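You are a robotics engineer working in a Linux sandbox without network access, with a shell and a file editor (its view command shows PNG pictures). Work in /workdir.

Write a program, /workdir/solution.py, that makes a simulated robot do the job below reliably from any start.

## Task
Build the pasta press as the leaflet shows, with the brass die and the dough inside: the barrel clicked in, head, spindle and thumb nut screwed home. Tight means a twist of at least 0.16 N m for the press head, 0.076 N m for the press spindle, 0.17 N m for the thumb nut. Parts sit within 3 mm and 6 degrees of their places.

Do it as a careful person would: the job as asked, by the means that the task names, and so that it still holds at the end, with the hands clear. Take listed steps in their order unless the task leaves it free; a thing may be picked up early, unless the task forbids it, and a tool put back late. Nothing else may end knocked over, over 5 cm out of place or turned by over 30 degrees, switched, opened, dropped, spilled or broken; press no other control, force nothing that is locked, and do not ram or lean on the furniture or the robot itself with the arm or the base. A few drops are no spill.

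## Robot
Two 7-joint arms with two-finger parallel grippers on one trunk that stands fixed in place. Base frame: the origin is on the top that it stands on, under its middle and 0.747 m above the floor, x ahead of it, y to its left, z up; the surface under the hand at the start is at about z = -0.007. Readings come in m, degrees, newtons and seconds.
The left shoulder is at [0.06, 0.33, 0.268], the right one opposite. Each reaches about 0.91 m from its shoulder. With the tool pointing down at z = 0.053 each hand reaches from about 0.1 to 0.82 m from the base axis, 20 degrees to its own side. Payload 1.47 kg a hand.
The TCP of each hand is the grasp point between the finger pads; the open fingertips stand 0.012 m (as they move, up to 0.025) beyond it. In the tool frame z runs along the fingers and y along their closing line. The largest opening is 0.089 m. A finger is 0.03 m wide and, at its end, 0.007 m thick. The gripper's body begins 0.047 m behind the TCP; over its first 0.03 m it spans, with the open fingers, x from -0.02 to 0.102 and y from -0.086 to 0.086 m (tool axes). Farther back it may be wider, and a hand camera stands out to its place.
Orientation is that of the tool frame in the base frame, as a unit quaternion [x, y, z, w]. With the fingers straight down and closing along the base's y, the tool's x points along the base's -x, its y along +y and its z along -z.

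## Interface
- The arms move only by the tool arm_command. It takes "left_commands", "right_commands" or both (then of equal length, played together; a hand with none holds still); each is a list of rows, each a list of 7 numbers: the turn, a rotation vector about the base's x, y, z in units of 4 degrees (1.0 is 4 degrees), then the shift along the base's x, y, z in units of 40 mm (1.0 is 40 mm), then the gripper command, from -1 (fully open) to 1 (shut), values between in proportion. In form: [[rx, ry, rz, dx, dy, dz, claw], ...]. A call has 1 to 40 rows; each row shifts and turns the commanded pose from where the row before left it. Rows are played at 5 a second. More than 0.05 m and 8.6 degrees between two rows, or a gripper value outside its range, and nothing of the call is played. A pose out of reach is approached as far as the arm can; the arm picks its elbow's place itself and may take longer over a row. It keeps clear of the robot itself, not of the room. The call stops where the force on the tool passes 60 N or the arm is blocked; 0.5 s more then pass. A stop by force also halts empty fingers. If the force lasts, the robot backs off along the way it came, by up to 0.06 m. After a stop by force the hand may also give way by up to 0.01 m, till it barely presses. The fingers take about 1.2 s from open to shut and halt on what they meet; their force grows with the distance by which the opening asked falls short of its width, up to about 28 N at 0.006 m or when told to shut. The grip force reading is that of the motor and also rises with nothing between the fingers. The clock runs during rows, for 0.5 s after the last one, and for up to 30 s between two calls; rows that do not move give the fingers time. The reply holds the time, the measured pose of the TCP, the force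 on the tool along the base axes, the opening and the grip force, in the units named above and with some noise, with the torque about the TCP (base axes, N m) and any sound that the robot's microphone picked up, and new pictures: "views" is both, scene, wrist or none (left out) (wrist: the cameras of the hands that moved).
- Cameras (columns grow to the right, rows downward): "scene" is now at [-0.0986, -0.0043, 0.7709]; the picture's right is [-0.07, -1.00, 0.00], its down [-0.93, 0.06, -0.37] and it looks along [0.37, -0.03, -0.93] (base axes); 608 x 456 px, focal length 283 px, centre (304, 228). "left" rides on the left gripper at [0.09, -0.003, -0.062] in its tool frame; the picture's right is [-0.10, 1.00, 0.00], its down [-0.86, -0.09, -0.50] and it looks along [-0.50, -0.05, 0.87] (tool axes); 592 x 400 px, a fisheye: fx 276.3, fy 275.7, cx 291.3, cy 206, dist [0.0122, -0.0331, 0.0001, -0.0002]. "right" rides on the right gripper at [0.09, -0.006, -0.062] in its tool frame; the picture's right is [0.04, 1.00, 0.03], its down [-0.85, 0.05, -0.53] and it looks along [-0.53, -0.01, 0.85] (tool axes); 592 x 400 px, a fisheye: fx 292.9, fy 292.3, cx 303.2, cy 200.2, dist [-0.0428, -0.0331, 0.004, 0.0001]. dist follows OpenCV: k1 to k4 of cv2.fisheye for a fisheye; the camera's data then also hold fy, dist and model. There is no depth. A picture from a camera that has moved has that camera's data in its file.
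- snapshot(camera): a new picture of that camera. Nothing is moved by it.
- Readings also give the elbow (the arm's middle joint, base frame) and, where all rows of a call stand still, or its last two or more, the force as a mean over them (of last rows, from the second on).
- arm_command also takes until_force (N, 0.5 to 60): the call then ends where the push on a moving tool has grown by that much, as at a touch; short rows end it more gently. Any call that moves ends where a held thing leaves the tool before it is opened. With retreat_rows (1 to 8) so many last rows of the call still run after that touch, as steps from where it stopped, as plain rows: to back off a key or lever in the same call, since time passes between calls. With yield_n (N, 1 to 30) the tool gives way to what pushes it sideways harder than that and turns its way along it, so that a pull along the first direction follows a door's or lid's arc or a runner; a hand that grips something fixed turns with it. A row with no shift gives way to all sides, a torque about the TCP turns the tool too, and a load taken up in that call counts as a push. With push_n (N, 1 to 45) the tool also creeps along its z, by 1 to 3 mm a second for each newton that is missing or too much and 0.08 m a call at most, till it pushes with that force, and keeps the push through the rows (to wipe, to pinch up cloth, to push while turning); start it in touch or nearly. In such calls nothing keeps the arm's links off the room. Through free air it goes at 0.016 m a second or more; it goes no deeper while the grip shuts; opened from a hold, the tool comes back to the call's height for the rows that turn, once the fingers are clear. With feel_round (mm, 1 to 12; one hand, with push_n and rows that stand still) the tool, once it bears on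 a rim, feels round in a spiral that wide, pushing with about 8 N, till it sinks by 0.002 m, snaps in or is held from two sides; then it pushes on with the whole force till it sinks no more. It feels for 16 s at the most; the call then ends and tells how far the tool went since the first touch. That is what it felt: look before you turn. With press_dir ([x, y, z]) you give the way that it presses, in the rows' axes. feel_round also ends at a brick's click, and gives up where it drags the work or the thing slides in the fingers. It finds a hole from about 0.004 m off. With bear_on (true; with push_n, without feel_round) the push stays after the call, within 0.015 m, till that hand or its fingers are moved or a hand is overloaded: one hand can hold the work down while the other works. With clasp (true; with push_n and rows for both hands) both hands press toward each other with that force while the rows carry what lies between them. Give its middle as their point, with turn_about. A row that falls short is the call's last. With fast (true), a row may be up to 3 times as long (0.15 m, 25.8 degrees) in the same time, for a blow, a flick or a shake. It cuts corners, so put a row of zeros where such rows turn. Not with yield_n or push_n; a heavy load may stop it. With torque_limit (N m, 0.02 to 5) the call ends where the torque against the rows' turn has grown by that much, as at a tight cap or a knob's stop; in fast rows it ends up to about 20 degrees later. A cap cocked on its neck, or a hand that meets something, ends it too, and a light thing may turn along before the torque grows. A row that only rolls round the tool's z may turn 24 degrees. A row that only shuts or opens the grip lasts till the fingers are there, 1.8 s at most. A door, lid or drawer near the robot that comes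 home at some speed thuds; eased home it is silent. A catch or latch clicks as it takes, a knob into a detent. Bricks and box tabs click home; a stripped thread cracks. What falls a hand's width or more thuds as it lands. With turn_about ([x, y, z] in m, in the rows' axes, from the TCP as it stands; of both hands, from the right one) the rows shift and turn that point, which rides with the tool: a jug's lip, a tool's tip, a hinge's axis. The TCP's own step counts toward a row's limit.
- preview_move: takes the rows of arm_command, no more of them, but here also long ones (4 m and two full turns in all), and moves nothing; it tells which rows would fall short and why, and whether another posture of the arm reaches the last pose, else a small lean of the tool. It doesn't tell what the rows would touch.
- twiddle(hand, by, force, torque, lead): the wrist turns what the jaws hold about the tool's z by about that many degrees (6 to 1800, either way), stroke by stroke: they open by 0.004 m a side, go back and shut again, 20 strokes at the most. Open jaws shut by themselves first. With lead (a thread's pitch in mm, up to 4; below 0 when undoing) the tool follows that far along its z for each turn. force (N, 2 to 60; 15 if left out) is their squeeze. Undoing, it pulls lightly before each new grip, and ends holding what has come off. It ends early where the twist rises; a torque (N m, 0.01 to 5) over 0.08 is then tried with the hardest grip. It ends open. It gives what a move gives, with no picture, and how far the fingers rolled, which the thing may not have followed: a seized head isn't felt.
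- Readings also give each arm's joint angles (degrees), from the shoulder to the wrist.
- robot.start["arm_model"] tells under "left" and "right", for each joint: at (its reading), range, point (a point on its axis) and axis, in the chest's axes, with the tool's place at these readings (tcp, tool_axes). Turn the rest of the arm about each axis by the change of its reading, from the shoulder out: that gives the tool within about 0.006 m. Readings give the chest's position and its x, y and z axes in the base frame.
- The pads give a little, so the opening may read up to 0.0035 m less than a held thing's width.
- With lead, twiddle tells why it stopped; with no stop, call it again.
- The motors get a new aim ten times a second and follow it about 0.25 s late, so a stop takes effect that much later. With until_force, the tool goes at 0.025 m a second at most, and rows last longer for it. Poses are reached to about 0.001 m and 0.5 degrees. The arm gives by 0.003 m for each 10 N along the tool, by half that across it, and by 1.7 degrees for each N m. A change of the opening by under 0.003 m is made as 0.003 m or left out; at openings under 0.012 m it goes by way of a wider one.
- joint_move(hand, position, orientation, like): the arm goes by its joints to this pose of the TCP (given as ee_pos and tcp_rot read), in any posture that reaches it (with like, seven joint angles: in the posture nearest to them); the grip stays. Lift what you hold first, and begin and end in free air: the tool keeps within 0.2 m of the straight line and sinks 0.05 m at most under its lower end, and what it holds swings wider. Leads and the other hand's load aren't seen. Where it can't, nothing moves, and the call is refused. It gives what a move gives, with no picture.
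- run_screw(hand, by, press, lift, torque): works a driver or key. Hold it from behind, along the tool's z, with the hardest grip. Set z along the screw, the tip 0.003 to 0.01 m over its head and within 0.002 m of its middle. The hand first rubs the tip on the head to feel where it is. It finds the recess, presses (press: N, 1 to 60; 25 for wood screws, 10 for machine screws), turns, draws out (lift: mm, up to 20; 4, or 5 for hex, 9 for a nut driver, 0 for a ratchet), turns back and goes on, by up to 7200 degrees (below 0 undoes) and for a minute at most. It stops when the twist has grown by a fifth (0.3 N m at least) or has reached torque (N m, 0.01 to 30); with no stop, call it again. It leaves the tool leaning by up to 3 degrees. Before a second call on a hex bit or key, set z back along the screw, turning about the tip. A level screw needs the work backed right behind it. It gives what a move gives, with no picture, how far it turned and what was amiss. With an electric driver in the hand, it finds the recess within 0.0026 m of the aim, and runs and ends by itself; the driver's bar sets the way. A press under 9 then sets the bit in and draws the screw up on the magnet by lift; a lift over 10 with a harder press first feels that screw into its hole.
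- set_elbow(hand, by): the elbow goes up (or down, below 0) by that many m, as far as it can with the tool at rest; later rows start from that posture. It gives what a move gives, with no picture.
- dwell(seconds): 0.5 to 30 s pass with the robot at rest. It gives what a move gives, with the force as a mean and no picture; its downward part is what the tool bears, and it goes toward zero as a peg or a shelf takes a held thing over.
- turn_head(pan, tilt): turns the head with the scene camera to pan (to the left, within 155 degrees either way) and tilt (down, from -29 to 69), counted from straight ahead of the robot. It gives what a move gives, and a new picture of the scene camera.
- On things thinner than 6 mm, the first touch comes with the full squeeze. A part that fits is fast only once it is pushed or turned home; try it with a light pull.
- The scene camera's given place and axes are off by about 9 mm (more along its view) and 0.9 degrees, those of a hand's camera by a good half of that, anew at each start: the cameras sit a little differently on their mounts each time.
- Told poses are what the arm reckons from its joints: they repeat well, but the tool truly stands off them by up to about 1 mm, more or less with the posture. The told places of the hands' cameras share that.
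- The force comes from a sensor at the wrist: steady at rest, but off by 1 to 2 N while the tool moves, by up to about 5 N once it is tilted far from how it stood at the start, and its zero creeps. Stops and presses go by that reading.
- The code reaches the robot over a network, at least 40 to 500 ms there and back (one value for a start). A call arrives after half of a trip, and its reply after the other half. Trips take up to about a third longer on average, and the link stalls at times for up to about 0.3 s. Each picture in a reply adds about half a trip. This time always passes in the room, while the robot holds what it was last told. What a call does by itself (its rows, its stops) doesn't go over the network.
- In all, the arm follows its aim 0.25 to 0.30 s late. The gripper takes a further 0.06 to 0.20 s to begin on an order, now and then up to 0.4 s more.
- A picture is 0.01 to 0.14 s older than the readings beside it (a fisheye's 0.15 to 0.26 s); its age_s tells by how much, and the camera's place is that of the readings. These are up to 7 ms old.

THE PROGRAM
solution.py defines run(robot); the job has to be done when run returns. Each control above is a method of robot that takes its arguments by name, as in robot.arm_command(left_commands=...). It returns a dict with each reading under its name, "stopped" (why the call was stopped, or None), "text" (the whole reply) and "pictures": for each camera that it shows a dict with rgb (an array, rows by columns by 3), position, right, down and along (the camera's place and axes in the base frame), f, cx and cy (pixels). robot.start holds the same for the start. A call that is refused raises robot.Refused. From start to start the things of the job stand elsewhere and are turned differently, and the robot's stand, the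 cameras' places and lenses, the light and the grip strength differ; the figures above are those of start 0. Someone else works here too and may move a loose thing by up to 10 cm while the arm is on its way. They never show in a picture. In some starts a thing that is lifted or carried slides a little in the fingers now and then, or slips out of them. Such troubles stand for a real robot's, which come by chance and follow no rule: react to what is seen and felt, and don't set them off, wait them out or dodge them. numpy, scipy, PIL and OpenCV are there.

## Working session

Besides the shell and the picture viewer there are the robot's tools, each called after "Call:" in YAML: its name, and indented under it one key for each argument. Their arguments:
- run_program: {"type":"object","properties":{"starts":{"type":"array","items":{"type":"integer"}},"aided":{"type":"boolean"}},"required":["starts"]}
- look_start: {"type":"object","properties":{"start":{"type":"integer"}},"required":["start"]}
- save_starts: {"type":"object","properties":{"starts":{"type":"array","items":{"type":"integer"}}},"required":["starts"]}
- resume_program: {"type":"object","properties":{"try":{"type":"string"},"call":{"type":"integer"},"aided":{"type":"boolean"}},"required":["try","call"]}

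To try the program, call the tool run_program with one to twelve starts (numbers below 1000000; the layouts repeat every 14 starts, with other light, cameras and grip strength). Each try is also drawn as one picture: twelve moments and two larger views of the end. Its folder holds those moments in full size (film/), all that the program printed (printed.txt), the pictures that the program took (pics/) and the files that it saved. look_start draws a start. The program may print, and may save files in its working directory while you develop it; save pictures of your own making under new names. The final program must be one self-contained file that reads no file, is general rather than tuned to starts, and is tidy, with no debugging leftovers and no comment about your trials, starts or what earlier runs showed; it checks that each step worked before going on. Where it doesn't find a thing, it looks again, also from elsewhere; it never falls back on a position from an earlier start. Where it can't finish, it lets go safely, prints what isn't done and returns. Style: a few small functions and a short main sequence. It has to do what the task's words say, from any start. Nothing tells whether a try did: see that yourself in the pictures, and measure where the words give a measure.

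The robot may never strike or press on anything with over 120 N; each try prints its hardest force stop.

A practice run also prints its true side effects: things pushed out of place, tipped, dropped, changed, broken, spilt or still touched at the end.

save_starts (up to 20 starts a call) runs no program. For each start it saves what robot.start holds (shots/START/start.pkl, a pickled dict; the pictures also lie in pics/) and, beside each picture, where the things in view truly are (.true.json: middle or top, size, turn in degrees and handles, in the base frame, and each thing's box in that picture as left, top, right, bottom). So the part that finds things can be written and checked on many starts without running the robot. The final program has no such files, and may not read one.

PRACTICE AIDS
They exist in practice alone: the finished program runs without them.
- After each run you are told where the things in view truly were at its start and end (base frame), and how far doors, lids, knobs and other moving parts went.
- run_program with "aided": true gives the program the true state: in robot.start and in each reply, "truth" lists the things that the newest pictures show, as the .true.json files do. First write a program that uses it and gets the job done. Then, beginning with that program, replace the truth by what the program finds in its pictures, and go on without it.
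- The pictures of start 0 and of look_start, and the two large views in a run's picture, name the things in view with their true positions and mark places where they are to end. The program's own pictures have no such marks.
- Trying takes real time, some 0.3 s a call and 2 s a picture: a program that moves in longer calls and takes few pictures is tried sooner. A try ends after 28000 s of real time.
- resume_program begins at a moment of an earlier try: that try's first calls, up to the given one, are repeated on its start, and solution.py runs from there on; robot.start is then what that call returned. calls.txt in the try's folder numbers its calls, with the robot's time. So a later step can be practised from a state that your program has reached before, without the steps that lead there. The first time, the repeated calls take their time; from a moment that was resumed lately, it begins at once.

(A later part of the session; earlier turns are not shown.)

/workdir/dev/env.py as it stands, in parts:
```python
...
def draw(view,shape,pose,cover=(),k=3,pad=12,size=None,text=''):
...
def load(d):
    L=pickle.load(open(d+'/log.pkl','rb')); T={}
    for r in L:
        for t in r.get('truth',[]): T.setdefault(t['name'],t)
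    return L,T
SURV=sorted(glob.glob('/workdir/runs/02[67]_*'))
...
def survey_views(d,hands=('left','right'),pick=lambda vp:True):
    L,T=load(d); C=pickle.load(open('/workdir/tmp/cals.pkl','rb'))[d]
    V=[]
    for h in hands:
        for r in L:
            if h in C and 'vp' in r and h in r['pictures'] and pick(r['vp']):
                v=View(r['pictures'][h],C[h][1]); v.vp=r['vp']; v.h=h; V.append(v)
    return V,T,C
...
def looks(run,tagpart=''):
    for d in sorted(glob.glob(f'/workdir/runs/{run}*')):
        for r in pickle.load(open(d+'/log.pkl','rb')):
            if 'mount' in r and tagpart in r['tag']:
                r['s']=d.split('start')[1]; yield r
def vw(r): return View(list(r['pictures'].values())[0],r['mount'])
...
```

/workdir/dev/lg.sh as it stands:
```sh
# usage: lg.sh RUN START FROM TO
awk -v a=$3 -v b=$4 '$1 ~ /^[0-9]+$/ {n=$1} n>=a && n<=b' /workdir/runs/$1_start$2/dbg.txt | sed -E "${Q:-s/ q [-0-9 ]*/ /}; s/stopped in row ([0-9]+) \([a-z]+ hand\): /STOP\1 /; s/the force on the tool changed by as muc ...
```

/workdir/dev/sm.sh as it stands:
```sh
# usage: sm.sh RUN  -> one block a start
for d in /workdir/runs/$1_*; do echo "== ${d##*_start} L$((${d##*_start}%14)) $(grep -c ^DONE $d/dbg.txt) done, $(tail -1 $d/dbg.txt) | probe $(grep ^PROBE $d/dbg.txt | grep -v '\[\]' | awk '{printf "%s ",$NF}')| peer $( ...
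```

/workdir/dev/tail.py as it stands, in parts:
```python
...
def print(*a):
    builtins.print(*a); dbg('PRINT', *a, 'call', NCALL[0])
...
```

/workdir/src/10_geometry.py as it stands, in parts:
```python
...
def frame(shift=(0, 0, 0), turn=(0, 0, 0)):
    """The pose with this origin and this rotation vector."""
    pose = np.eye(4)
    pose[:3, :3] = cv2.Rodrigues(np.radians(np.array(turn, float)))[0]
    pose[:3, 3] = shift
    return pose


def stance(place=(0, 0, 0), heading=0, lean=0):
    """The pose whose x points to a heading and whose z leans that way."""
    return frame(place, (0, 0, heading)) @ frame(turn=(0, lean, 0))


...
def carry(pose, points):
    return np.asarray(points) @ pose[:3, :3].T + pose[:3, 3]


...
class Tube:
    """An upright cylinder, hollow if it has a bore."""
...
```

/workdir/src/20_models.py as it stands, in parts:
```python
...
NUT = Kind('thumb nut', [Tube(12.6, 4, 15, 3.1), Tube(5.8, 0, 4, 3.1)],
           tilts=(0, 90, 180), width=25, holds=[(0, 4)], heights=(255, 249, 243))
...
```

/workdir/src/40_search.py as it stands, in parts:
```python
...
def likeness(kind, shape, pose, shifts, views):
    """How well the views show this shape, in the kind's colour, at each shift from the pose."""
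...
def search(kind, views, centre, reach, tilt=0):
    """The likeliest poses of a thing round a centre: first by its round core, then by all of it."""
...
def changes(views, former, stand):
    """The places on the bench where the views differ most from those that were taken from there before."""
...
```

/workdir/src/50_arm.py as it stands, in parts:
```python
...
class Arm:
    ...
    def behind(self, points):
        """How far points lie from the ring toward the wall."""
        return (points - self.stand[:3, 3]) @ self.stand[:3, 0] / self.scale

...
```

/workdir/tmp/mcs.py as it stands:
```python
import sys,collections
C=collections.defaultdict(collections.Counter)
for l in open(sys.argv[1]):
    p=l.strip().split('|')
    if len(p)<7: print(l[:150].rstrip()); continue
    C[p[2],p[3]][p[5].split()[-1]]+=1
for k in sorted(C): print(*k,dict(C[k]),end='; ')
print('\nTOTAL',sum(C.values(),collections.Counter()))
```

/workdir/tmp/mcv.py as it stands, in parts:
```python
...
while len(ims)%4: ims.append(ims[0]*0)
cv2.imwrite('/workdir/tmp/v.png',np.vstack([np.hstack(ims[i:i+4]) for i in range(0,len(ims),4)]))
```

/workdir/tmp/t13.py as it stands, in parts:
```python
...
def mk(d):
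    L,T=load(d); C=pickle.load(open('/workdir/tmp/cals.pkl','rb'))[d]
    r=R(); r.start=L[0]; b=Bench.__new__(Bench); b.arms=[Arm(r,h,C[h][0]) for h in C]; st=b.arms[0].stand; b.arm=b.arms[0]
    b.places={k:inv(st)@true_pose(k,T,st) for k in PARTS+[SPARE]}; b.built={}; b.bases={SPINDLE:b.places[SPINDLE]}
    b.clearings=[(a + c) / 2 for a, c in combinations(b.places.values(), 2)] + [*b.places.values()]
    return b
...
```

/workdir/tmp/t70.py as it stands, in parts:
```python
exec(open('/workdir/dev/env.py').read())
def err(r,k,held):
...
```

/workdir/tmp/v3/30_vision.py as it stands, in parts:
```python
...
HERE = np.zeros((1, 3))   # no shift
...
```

```bash
cd /workdir; python tmp/mcs.py tmp/mc3.txt; grep -c HIGH tmp/mc3.txt; W=175 sh dev/sm.sh 045 'passed its|REFUSED' | grep -v -e SLID -e PRINT | cut -c1-175; grep -h "passed its" runs/045_*/dbg.txt | cut -c1-60; grep -E "IDENT|TROUBLE" runs/045_start2002/dbg.txt | cut -c1-120
```

```text
multiprocessing.pool.RemoteTraceback:
"""
Traceback (most recent call last):
  File "/workdir/tmp/mc.py", line 57, in one
    if not regrips(k,arm.held) and any(b.entries(arm,k,arm.held)): ferry(b,arm,k,g,next(b.entries(arm,k,arm.held))[1],story); story.append('ok'); brea
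                                                                   ~~~~~^^^^^^^^^^^^^^^^^^^^^^^^^^^^^^^^^^^^^^^^^^^^^^^^^^^^
  File "/workdir/tmp/mc.py", line 41, in ferry
    b.arm=arm; arm.load=k; g=backed(g,-POISE); put(arm,arm.solve(raised(backed(g,30),5)))
                                                       ~~~~~~~~~^^^^^^^^^^^^^^^^^^^^^^^^
  File "/workdir/src/50_arm.py", line 86, in solve
    raise Trouble('it is out of reach')
Trouble: it is out of reach
"""

The above exception was the direct cause of the following exception:

Traceback (most recent call last):
  File "/workdir/tmp/mc.py", line 64, in <module>
    jobs=eval(sys.argv[1]); pmap(one,jobs)
                            ~~~~^^^^^^^^^^
  File "<string>", line 45, in pmap
Trouble: it is out of reach
barrel 0 {'ok': 5}; barrel 90 {'ok': 32, 'NOWAY': 3, 'NOBERTH': 1}; brass die 0 {'ok': 33}; brass die 90 {'ok': 8, 'NOPERCH': 1}; crank 0 {'ok': 22}; crank 90 {'ok': 18, 'NOPERCH': 2}; dough 0 {'ok': 10}; dough 90 {'ok': 30, 'NOPERCH': 1}; head 0 {'ok': 18}; head 180 {'ok': 17}; head 90 {'ok': 6}; piston 0 {'ok': 38}; piston 90 {'ok': 4}; spindle 84 {'ok': 35, 'NOPERCH': 4, 'NOWAY': 3}; thumb nut 0 {'ok': 16}; thumb nut 180 {'ok': 12, 'NOBERTH': 5}; thumb nut 90 {'NOPERCH': 2, 'ok': 7}; 
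TOTAL Counter({'ok': 311, 'NOPERCH': 10, 'NOWAY': 6, 'NOBERTH': 6})
45
== 2002 L0 7 done, real 2294 cpu 328 | probe 0.9 -0.3 18.2 0.3 0.2 | peer 0.08 0.43 0.21 0.04 | 0.47 0.49 | rubs 1
== 2003 L1 8 done, real 1969 cpu 190 | probe 0.1 0.4 21.8 0.4 0.9 0.9 | peer 0.06 0.38 0.20 0.05 | 0.48 0.61 | rubs 2
== 2004 L2 8 done, real 2026 cpu 173 | probe 0.5 -0.1 10.0 0.0 0.2 -0.1 | peer 0.06 0.48 0.20 0.04 | 0.46 0.56 | rubs 1
202 <genexpr>/press/feel l t437 (198.9 -25.9 126.6 h-3.8 t-0.2) F 0.0 1.3 0.7 w45.6 27.0 stops so far: 1, the hardest at 60 N stopped in row 9 (left hand): the force on the to
== 2005 L3 8 done, real 2177 cpu 235 | probe 0.1 0.1 23.8 -0.2 0.1 -0.0 | peer 0.02 0.37 0.17 0.04 | 0.52 0.53 | rubs 1
195 <genexpr>/press/feel l t377 (187.7 -19.0 127.2 h-3.2 t-0.0) F -0.2 0.4 1.5 w43.6 27.8 stops so far: 1, the hardest at 60 N stopped in row 9 (left hand): the force on the t
== 2006 L4 8 done, real 2073 cpu 213 | probe 0.1 -0.0 -0.4 0.3 0.2 0.6 | peer 0.05 0.40 0.22 0.06 | 0.49 0.52 | rubs 1
== 2007 L5 8 done, real 2162 cpu 296 | probe 0.1 0.3 22.7 0.6 1.3 1.2 | peer 0.12 0.47 0.22 0.07 | 0.51 0.55 | rubs 0
== 2008 L6 8 done, real 1708 cpu 107 | probe -0.6 -0.4 16.9 0.5 3.7 0.8 0.9 | peer -0.05 0.30 0.14 0.03 | 0.52 0.62 | rubs 3
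== 2009 L7 8 done, real 2505 cpu 493 | probe -0.1 0.1 24.4 0.1 -0.0 0.1 | peer 0.06 0.46 0.20 0.04 | 0.44 0.44 | rubs 0
== 2010 L8 8 done, real 2868 cpu 596 | probe 0.3 -1.0 19.7 -0.2 -0.4 -0.1 | peer -0.01 0.41 0.13 0.00 | 0.52 0.60 | rubs 0
269 convey/hop/move l t508 (317.9 24.1 136.9 h-56.5 t-0.3) F 0.22 0.23 0.31 w31.6 0.1 heard: thud stopped in row 7 (left hand): the held thing left the tool; the commanded pos
342 convey/hop/swing l t664 (261.4 -20.5 166.5 h-16.6 t-0.4) F 0.2 0.5 0.3 w32.0 0.0 heard: thud stopped (left hand): the held thing left the tool; the commanded pose is now t
== 2012 L10 8 done, real 1880 cpu 171 | probe 0.2 0.6 21.8 0.1 0.1 0.4 | peer -0.06 0.26 0.12 -0.01 | 0.46 0.60 | rubs 0
== 2013 L11 8 done, real 2294 cpu 293 | probe -0.0 0.5 0.3 -0.1 0.2 0.2 | peer 0.07 0.44 0.18 0.04 | 0.53 0.63 | rubs 0
== 2015 L13 8 done, real 1935 cpu 151 | probe -0.5 -0.3 0.5 0.6 0.9 0.9 | peer -0.07 0.35 0.16 0.02 | 0.50 0.62 | rubs 2
202 <genexpr>/press/feel l t437 (198.9 -25.9 126.6 h-3.8 t-0
195 <genexpr>/press/feel l t377 (187.7 -19.0 127.2 h-3.2 t-0
   TROUBLE in sight it is not where it was call 255 TRUE 380 280 z-7..30 yaw -68 tilt 0
IDENT dough 0.79 (379.8 280.0 -6.1 h-1.4 t0.0) TRUE 380 280 z-7..30 yaw -68 tilt 0
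   TROUBLE in install the thumb nut could not be fitted call 775 None
```

```bash
cd /workdir && N=$(grep "nut: it slipped" runs/045_start2002/dbg.txt | awk '{print $NF}'); W=200 sh dev/lg.sh 045 2002 $((N-10)) $N; W=200 sh dev/lg.sh 045 2004 196 212; W=200 sh dev/lg.sh 045 2005 190 203; grep -E "leant|PREVIEW" runs/045_start2015/dbg.txt | cut -c1-250 | head -5
```

```text
584 reach_for/move r t1223 (205.5 -292.9 139.3 h18.7 t24.3) F 1.29 0.5 0.15 w40.3 0.0 
   sight thumb nut (187.0 -299.1 -6.0 h-1.4 t0.0) TRUE 188 -299 z-7..9 yaw -53 tilt 0 like 0.88
586 lower/move r t1226 (205.1 -293.1 130.2 h18.7 t23.9) F 1.29 0.22 0.53 w40.3 0.1 
587 creep/feel r t1230 (205.4 -292.8 56.1 h18.7 t23.9) F 1.15 0.26 0.64 w40.3 0.1 
   sight thumb nut (186.9 -299.3 -6.3 h-1.4 t0.0) TRUE 188 -299 z-7..9 yaw -53 tilt 0 like 0.85
589 reach_for/move r t1232 (204.3 -293.7 56.3 h18.2 t24.4) F 1.11 0.24 0.64 w40.3 0.1 
590 creep/feel r t1236 (182.2 -301.4 1.4 h18.8 t23.9) F 1.21 0.24 0.58 w40.3 0.1 
   sight thumb nut (186.6 -299.3 -6.6 h-1.4 t0.0) TRUE 188 -299 z-7..9 yaw -53 tilt 0 like 0.82
592 grip/rest r t1239 (182.4 -301.4 1.5 h18.8 t23.8) F 1.1 0.23 0.66 w27.6 28.0 
593 fetch/move r t1241 (194.1 -298.0 34.2 h18.8 t23.8) F 0.95 0.38 0.54 w0.0 9.3 STOP7 the held thing left the tool
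PRINT thumb nut: it slipped out of the fingers call 593
196 grip/rest l t427 (198.1 -25.8 131.2 h-3.7 t-0.1) F -0.09 0.25 -0.1 w45.6 27.3 
197 <genexpr>/press/rest l t428 (198.1 -25.9 129.8 h-3.8 t-0.3) F -2.47 6.88 12.67 w45.6 27.3 
198 <genexpr>/press/rest l t430 (198.9 -26.0 126.6 h-3.8 t-0.2) F -2.8 10.58 19.74 w45.6 27.9 
199 <genexpr>/press/rest l t431 (198.9 -26.0 126.5 h-3.8 t-0.2) F -5.07 18.35 34.43 w45.6 28.0 
200 <genexpr>/press/rest l t433 (198.9 -26.0 126.5 h-3.8 t-0.2) F -6.81 22.95 43.87 w45.6 28.0 
201 <genexpr>/press/rest l t434 (198.9 -26.0 126.5 h-3.8 t-0.2) F -6.97 23.37 44.95 w45.6 27.7 
202 <genexpr>/press/feel l t437 (198.9 -25.9 126.6 h-3.8 t-0.2) F 0.0 1.3 0.7 w45.6 27.0 stops so far: 1, the hardest at 60 N STOP9 the force on the tool passed its limit at 60 N (the readings are fro
203 grip/rest l t439 (198.9 -25.9 126.5 h-3.8 t-0.2) F -0.14 0.49 0.05 w59.5 0.0 stops so far: 1, the hardest at 60 N
204 let_go/move l t441 (199.2 -25.4 171.3 h-3.8 t-0.2) F -0.1 0.41 -0.13 w59.5 0.1 stops so far: 1, the hardest at 60 N
205 lower/move l t442 (199.0 -26.4 171.1 h-3.8 t-0.2) F -0.09 0.41 -0.33 w59.5 0.0 stops so far: 1, the hardest at 60 N
206 creep/feel l t445 (197.9 -25.9 131.8 h-3.8 t0.3) F -0.02 0.43 -0.15 w59.5 0.0 stops so far: 1, the hardest at 60 N
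207 grip/rest l t447 (198.0 -25.6 131.9 h-3.8 t0.4) F -0.15 2.44 0.72 w45.6 27.9 stops so far: 1, the hardest at 60 N
208 holds_fast/feel l t449 (198.0 -25.6 131.9 h-3.8 t0.4) F 0.35 3.0 -1.38 w45.6 28.0 stops so far: 1, the hardest at 60 N
209 holds_fast/feel l t450 (198.0 -25.6 131.9 h-3.8 t0.4) F -0.3 2.1 0.0 w45.6 27.5 stops so far: 1, the hardest at 60 N STOP3 force
PULL barrel True
210 grip/rest l t452 (198.2 -26.7 132.0 h-3.8 t0.4) F -0.05 0.84 -0.26 w59.3 0.2 stops so far: 1, the hardest at 60 N
211 let_go/move l t454 (198.2 -26.2 177.1 h-3.8 t0.4) F -0.07 0.53 -0.24 w59.3 0.2 stops so far: 1, the hardest at 60 N
190 <genexpr>/press/rest l t369 (187.0 -18.8 131.2 h-3.6 t0.3) F -2.35 6.94 14.73 w43.6 28.1 
191 <genexpr>/press/rest l t371 (187.6 -19.1 127.3 h-3.3 t0.1) F -2.35 9.17 19.41 w43.6 27.7 
192 <genexpr>/press/rest l t372 (187.7 -19.1 127.2 h-3.3 t-0.0) F -4.37 16.47 33.39 w43.6 27.7 
193 <genexpr>/press/rest l t373 (187.7 -19.1 127.1 h-3.3 t0.1) F -6.54 22.07 44.76 w43.6 27.7 
194 <genexpr>/press/rest l t374 (187.7 -19.1 127.1 h-3.3 t0.1) F -6.57 22.0 44.91 w43.6 28.0 
195 <genexpr>/press/feel l t377 (187.7 -19.0 127.2 h-3.2 t-0.0) F -0.2 0.4 1.5 w43.6 27.8 stops so far: 1, the hardest at 60 N STOP9 the force on the tool passed its limit at 60 N (the readings are fr
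196 grip/rest l t378 (187.7 -19.0 127.1 h-3.2 t-0.0) F 0.15 -0.21 0.65 w57.2 0.0 stops so far: 1, the hardest at 60 N
197 let_go/move l t380 (187.5 -19.2 172.1 h-3.2 t-0.0) F 0.38 -0.31 0.55 w57.2 0.1 stops so far: 1, the hardest at 60 N
198 lower/move l t382 (187.5 -19.2 171.9 h-3.2 t-0.0) F 0.34 -0.5 0.37 w57.2 0.1 stops so far: 1, the hardest at 60 N
199 creep/feel l t384 (186.3 -18.5 131.9 h-3.2 t-0.0) F 0.34 -0.57 0.54 w57.2 0.1 stops so far: 1, the hardest at 60 N
200 grip/rest l t387 (186.3 -19.0 132.1 h-3.2 t-0.1) F 0.35 -0.62 0.72 w43.6 28.2 stops so far: 1, the hardest at 60 N
201 holds_fast/feel l t388 (186.2 -19.0 132.1 h-3.2 t-0.1) F 0.71 -1.42 -1.96 w43.6 27.8 stops so far: 1, the hardest at 60 N
202 holds_fast/feel l t389 (186.2 -19.0 132.1 h-3.2 t-0.1) F 0.1 0.2 0.5 w43.6 27.3 stops so far: 1, the hardest at 60 N STOP3 force
PULL barrel True
203 grip/rest l t391 (186.2 -19.0 132.1 h-3.2 t-0.1) F 0.29 -0.28 0.54 w57.2 0.0 stops so far: 1, the hardest at 60 N
35 tour/approach/can_move PREVIEW right hand would fall short: row 12 (row 12: the arm would meet the robot's body; short by 0.01 m and 0.0 degrees; another posture of the arm reaches the last pose)
```

View /workdir/runs/045_start2002/film.png

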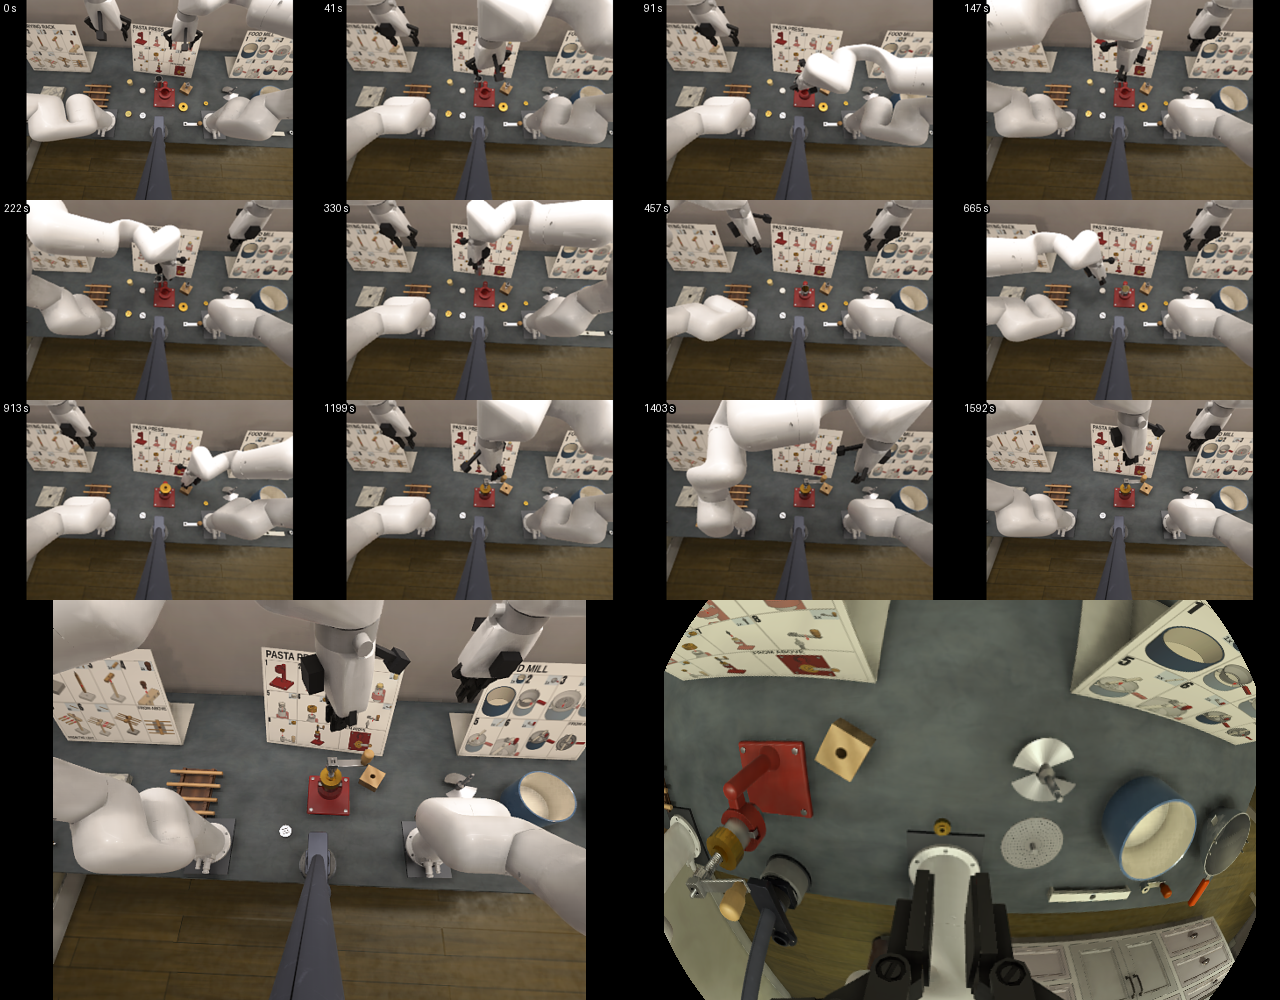

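```bash
cd /workdir && cat > tmp/t72.py <<'EOF'
exec(open('/workdir/dev/env.py').read())
R_=[r for r in looks('045_start2002')]
tour=[r for r in R_ if 'tour' in r['tag']]
print([(r['n'],list(r['pictures'])[0][0]) for r in tour if r['n']>100])
first=[r for r in tour if r['cur'] is None][-6:]; now=[r for r in tour if r['n']>593][:6]
F=[vw(r) for r in first]; V=[vw(r) for r in now]; stand=now[0]['stand']; k=NUT
for i,c in enumerate(changes(V,F,stand)):
    if norm(c[:2,3]-(140,-325))<70:
        o=[search(k,V,c,30,t)[0] for t in k.tilts]
        print(i,c[:2,3],[(round(s,2),p[:3,3].round(),round(likeness(k,k.shape,p,HERE,F)[0],2)) for s,p in o])
P=frame((140,-325,-6))
ims=[draw(v,[Tube(50,0,1)],P,size=300) for v in V+F]
cv2.imwrite('/workdir/tmp/v.png',np.vstack([np.hstack([cv2.resize(i,(260,200)) for i in ims[j:j+6]]) for j in (0,6)]))
EOF
OMP_NUM_THREADS=1 python tmp/t72.py
```

```text
[(101, 'l'), (107, 'l'), (113, 'l'), (119, 'l'), (134, 'l'), (139, 'l'), (143, 'l'), (147, 'l'), (151, 'l'), (155, 'l'), (264, 'l'), (268, 'l'), (272, 'l'), (276, 'l'), (280, 'l'), (284, 'l'), (516, 'r'), (522, 'r'), (528, 'r'), (571, 'r'), (575, 'r'), (579, 'r'), (604, 'l'), (608, 'l'), (612, 'l'), (616, 'l'), (620, 'l'), (624, 'l'), (630, 'l'), (634, 'l'), (638, 'l'), (642, 'l'), (646, 'l'), (650, 'l'), (656, 'l'), (660, 'l'), (664, 'l'), (668, 'l'), (672, 'l'), (677, 'l'), (693, 'l'), (697, 'l'), (702, 'l'), (706, 'l'), (710, 'l'), (714, 'l'), (720, 'l'), (724, 'l'), (728, 'l'), (732, 'l'), (736, 'l'), (740, 'l'), (746, 'l'), (750, 'l'), (754, 'l'), (758, 'l'), (762, 'l'), (766, 'l')]
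20 [  95.4655 -290.5964] [(np.float64(0.22), array([ 126., -272.,   -6.]), np.float64(0.24)), (np.float64(0.28), array([ 107., -320.,    7.]), np.float64(0.29)), (np.float64(0.14), array([ 128., -274.,   10.]), np.float64(0.15))]
26 [ 195.6392 -308.8836] [(np.float64(0.06), array([ 206., -318.,   -6.]), np.float64(-0.02)), (np.float64(0.23), array([ 163., -323.,    7.]), np.float64(0.02)), (np.float64(0.05), array([ 207., -313.,   10.]), np.float64(-0.03))]
47 [ 147.8814 -313.0343] [(np.float64(0.7), array([ 155., -321.,   -6.]), np.float64(0.06)), (np.float64(0.47), array([ 154., -331.,    7.]), np.float64(0.06)), (np.float64(0.53), array([ 155., -322.,   10.]), np.float64(0.05))]
```

View /workdir/tmp/v.png

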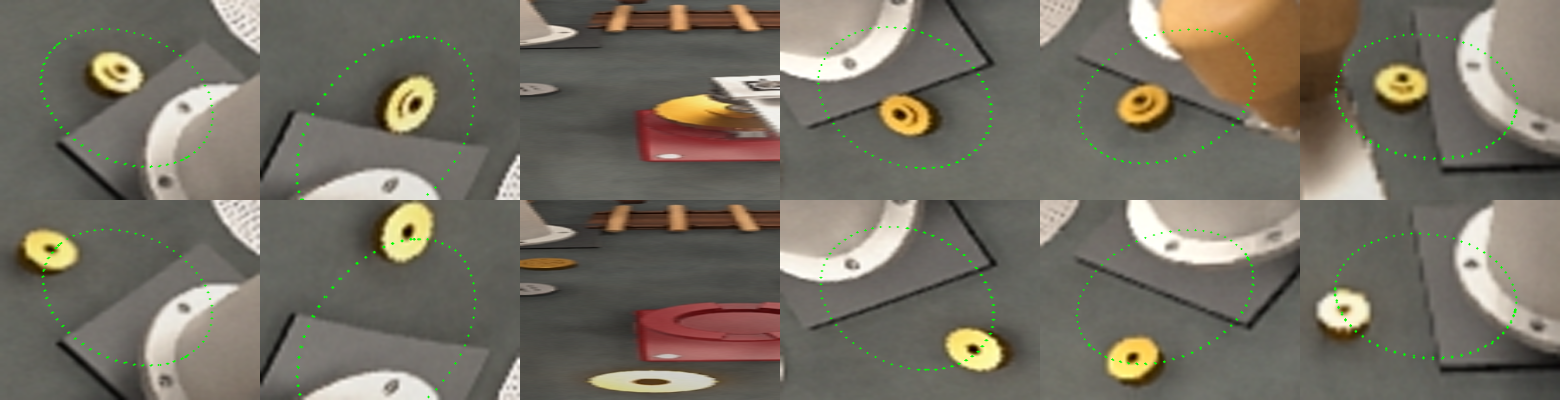

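```bash
cd /workdir; grep -c snap runs/045_*/dbg.txt | tr '\n' ' '; grep snap runs/045_start200[45]/dbg.txt | cut -c1-200; grep -E "NOBERTH" tmp/mc3.txt; grep "nut|180" tmp/mc3.txt | grep -v NOB | cut -d'|' -f2,6 | head -5; cat > tmp/moved.py <<'EOF'
import pickle,sys,glob,numpy as np
for d in sorted(glob.glob('/workdir/runs/%s_*'%sys.argv[1])):
    last={}
    for r in pickle.load(open(d+'/log.pkl','rb')):
        for t in r.get('truth',[]):
            n=t['name']
            if n.startswith(('press ','thumb','brass','pasta dough','dowel')): continue
            c=np.array(t['centre'])*1e3
            if n in last and abs(c-last[n][0]).max()>1.5: print(d[-9:],n,last[n][1],r['n'],(c-last[n][0]).round())
            last[n]=c,r['n']
EOF
python tmp/moved.py 045; python tmp/moved.py 044
```

```text
runs/045_start2002/dbg.txt:1 runs/045_start2003/dbg.txt:1 runs/045_start2004/dbg.txt:1 runs/045_start2005/dbg.txt:1 runs/045_start2006/dbg.txt:1 runs/045_start2007/dbg.txt:1 runs/045_start2008/dbg.txt:1 runs/045_start2009/dbg.txt:1 runs/045_start2010/dbg.txt:1 runs/045_start2012/dbg.txt:1 runs/045_start2013/dbg.txt:1 runs/045_start2015/dbg.txt:1 runs/045_start2004/dbg.txt:185 install/enter/rest l t405 (197.9 -26.3 141.0 h-144.3 t0.2) F -0.32 0.42 -3.2 w46.3 27.7 q 67 -12 1 140 0 51 -75  the left tool went since the first touch: [-0.0006, 0.00
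runs/045_start2005/dbg.txt:178 install/enter/rest l t350 (187.4 -18.9 142.5 h6.2 t0.4) F 0.39 -0.4 -0.52 w44.0 27.4 q 68 -14 1 142 1 51 75  the left tool went since the first touch: [-0.0001, 0.0002, 
(4, 7, 2)|4|thumb nut|180|[-23, -98]|g-48 NOBERTH|89
(1, 7, 3)|9|thumb nut|180|[-12, -116]|g-48 NOBERTH|33
(4, 7, 3)|4|thumb nut|180|[-45, -113]|g-48 NOBERTH|47
(1, 0, 4)|9|barrel|90|[-49, 70]|g-56 b180 g-48 NOBERTH|10
(3, 7, 4)|3|thumb nut|180|[43, -254]|g-48 NOBERTH|13
(9, 7, 4)|0|thumb nut|180|[68, -196]|g-48 NOBERTH|14
6|g-48 b99 g-56 ok
12|g-48 b99 g-56 ok
13|g-48 b99 g-56 ok
8|g-48 HIGH b99 g-56 ok
1|s40/24 g24 b180 g-48 b99 g-56 ok
start2015 pasta press leaflet 237 248 [ 3. -7.  0.]
_start205 pasta press leaflet 583 615 [48. 31.  0.]
```

```bash
cd /workdir && W=150 Q=s/zzz// sh dev/lg.sh 045 2015 236 248; grep -A1 "^236" runs/045_start2015/dbg.txt | tail -1; W=130 Q=s/zzz// sh dev/lg.sh 044 205 583 612 | cut -c1-75; grep -h snap runs/045_start200[45]/dbg.txt | cut -c150-500
```

```text
236 fetch/move r t538 (314.7 -133.2 41.1 h145.9 t0.5) F 0.16 0.21 0.25 w31.3 1.0 q 38 -9 0 158 0 30 -107 
   held dough (315.5 -133.8 25.5 h5.9 t-0.2) TRUE 315 -133 z26..60 yaw -79 tilt 0
238 hop/swing r t542 (320.7 -181.8 41.1 h120.8 t0.4) F 0.2 0.2 0.1 w31.3 1.2 q 31 -14 -1 162 -1 31 -90 
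239 hop/swing r t543 (315.0 -228.7 41.7 h95.6 t0.3) F 0.1 0.3 0.0 w31.3 1.4 q 23 -20 -2 167 -1 31 -72 
240 hop/swing r t544 (296.6 -272.0 41.8 h71.0 t0.1) F 0.0 -0.1 0.2 w31.3 1.7 q 14 -27 -1 173 -1 34 -56 
241 hop/move r t547 (297.2 -272.2 147.1 h71.0 t0.4) F 0.09 0.02 0.24 w31.3 1.5 q 15 -44 -1 163 -1 61 -56 
242 hop/swing r t549 (270.9 -309.2 146.9 h45.9 t0.1) F 0.5 0.3 0.0 w31.3 1.5 q 5 -54 0 167 0 67 -40 
243 hop/move r t550 (271.2 -309.0 191.8 h46.0 t0.3) F 0.22 0.2 0.28 w31.3 1.0 q 6 -56 0 160 0 75 -40 
244 hop/swing r t552 (238.9 -336.9 192.0 h21.0 t0.0) F 0.1 0.3 0.4 w31.3 1.1 q -1 -66 0 164 0 82 -22 
245 hop/swing r t553 (203.8 -355.7 191.7 h-4.1 t0.4) F 0.4 0.0 0.1 w31.3 1.3 q -10 -75 0 166 0 89 -5 
247 enter/move r t555 (204.2 -355.6 196.1 h-3.9 t0.5) F 0.42 0.2 0.13 w31.3 1.6 q -9 -75 0 165 0 90 -6 
   held dough (203.2 -355.5 180.6 h-144.0 t-0.1) TRUE 204 -355 z181..216 yaw 131 tilt 0
237 regard/look/rest r t540 (314.6 -133.3 41.0 h145.9 t0.5) F 0.2 0.25 0.16 w31.3 1.5 q 38 -9 0 158 0 30 -107 L39
   sight head (92.0 -71.2 -3.1 h-0.2 t0.0) TRUE 92 -71 z-4..25 yaw -77 tilt
584 grip/rest r t1351 (87.5 -65.8 18.8 h129.9 t-47.8) F 0.42 0.04 0.11 w54.
585 fetch/move r t1354 (101.2 -82.1 44.1 h129.9 t-47.8) F 0.21 -0.07 -2.27 
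586 hop/move r t1357 (101.7 -82.5 134.2 h129.9 t-47.8) F 0.33 -0.16 -2.22 w
587 hop/swing r t1360 (262.7 -232.0 134.2 h95.9 t-23.0) F 0.5 0.0 -2.4 w54.
588 hop/swing r t1362 (386.4 -326.0 134.6 h73.6 t8.2) F 0.7 0.6 -2.6 w54.1 
589 hop/swing r t1363 (454.5 -285.9 135.4 h56.8 t14.0) F -0.8 0.4 0.2 w54.1
590 hop/swing r t1365 (453.4 -142.8 134.7 h48.5 t20.4) F 0.6 0.4 -1.9 w54.1
591 hop/swing r t1367 (367.6 16.4 133.9 h45.5 t25.3) F 1.1 0.5 -2.7 w54.1 2
592 hop/swing REFUSED it found no way there; nothing moved
593 rise/move r t1370 (368.5 16.1 321.0 h45.4 t25.2) F 0.74 0.54 -2.06 w54.
594 rise/move r t1371 (367.5 16.1 320.0 h45.4 t25.2) F 0.8 0.76 -2.6 w54.1 
595 travel/swing REFUSED it found no way there; nothing moved
596 hop/swing r t1373 (331.3 59.4 319.7 h44.5 t24.2) F 1.0 0.6 -2.7 w54.1 2
597 hop/swing r t1374 (290.2 94.3 320.2 h40.9 t25.6) F 0.9 0.5 -2.3 w54.1 2
598 hop/swing r t1375 (247.9 120.8 320.3 h35.2 t28.8) F 0.9 0.3 -2.1 w54.1 
599 hop/swing r t1376 (208.3 139.1 320.4 h26.5 t32.9) F 1.0 0.6 -2.7 w54.1 
600 hop/swing r t1378 (175.5 148.9 319.5 h14.9 t36.5) F 1.1 0.4 -2.1 w54.1 
601 hop/swing r t1379 (151.0 148.2 319.7 h0.1 t38.2) F 1.1 0.5 -2.2 w54.1 2
603 lower/move r t1382 (151.0 148.7 130.0 h-0.2 t38.2) F 1.13 0.5 -2.53 w54
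604 creep/feel r t1387 (151.3 149.2 27.2 h-0.1 t38.2) F 1.02 0.43 -2.21 w54
605 install/feel r t1391 (151.3 149.4 16.7 h-0.2 t38.2) F 0.9 0.3 -2.0 w54.
606 grip/rest r t1392 (151.3 149.4 16.8 h-0.2 t38.2) F 0.99 0.4 -0.13 w68.3
607 let_go/move r t1394 (179.1 149.6 51.7 h-0.2 t38.2) F 0.96 0.43 0.07 w68
PRINT toppled head (128.7 148.8 23.0 h-93.4 t-86.0) 607
608 grip/rest r t1396 (179.0 149.5 51.5 h-0.2 t38.2) F 0.91 0.47 -0.06 w88.
609 rise/move r t1399 (179.5 149.2 320.6 h-0.1 t38.2) F 1.1 0.42 0.45 w88.7
610 travel/swing r t1401 (142.7 148.3 320.4 h-40.3 t19.7) F 0.9 0.6 0.0 w88
612 lower/move r t1404 (143.4 149.6 130.0 h-40.0 t20.2) F 0.93 0.57 -0.21 w
st touch: [-0.0006, 0.0002, -0.001] heard: snap stopped in row 3 (left hand): it sank and bears again, or is held from two sides; the commanded pose is now the measured one
ouch: [-0.0001, 0.0002, -0.0009] heard: snap stopped in row 3 (left hand): it sank and bears again, or is held from two sides; the commanded pose is now the measured one
```

```bash
cd /workdir && cat > tmp/t73.py <<'EOF'
exec(open('/workdir/tmp/t13.py').read().split('def one')[0])
for d in SURV[1:]:
    L,T=load(d); b=mk(d); t=T['pasta press leaflet']; s=1e3*np.array(t['size']); P=stance(1e3*np.array(t['centre']),t['yaw'])
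    c=carry(P,[(x*s[0]/2,y*s[1]/2,0) for x in(-1,1) for y in(-1,1)]); l=(c-b.arm.stand[:3,3])@b.arm.stand[:3,:2]/b.arm.scale; l=l[l[:,0].argsort()][:2]
    print(int(d.split('start')[1])%14,s.round(),l.round().tolist(),'parts to',round(max(b.arm.behind((b.arm.stand@p)[:3,3]) for p in b.places.values())))
EOF
python tmp/t73.py
```

```text
6 [412. 189. 260.] [[143.0, -190.0], [216.0, 216.0]] parts to 65
9 [453. 208. 286.] [[128.0, 221.0], [160.0, -231.0]] parts to 50
2 [405. 186. 256.] [[168.0, -165.0], [219.0, 237.0]] parts to 82
3 [398. 183. 252.] [[142.0, 71.0], [179.0, -325.0]] parts to 149
4 [430. 197. 271.] [[140.0, -312.0], [163.0, 118.0]] parts to 100
7 [409. 187. 258.] [[173.0, -162.0], [191.0, 246.0]] parts to 100
11 [410. 188. 259.] [[175.0, -133.0], [181.0, 277.0]] parts to 116
12 [431. 198. 272.] [[123.0, -309.0], [165.0, 120.0]] parts to 88
13 [455. 209. 287.] [[130.0, 139.0], [216.0, -308.0]] parts to 75
0 [416. 191. 263.] [[179.0, -185.0], [219.0, 229.0]] parts to 117
8 [419. 192. 265.] [[215.0, -106.0], [217.0, 313.0]] parts to 169
1 [411. 188. 260.] [[173.0, -287.0], [178.0, 124.0]] parts to 133
5 [431. 198. 272.] [[213.0, -266.0], [219.0, 165.0]] parts to 165
10 [406. 186. 257.] [[115.0, 93.0], [241.0, -293.0]] parts to 60
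```

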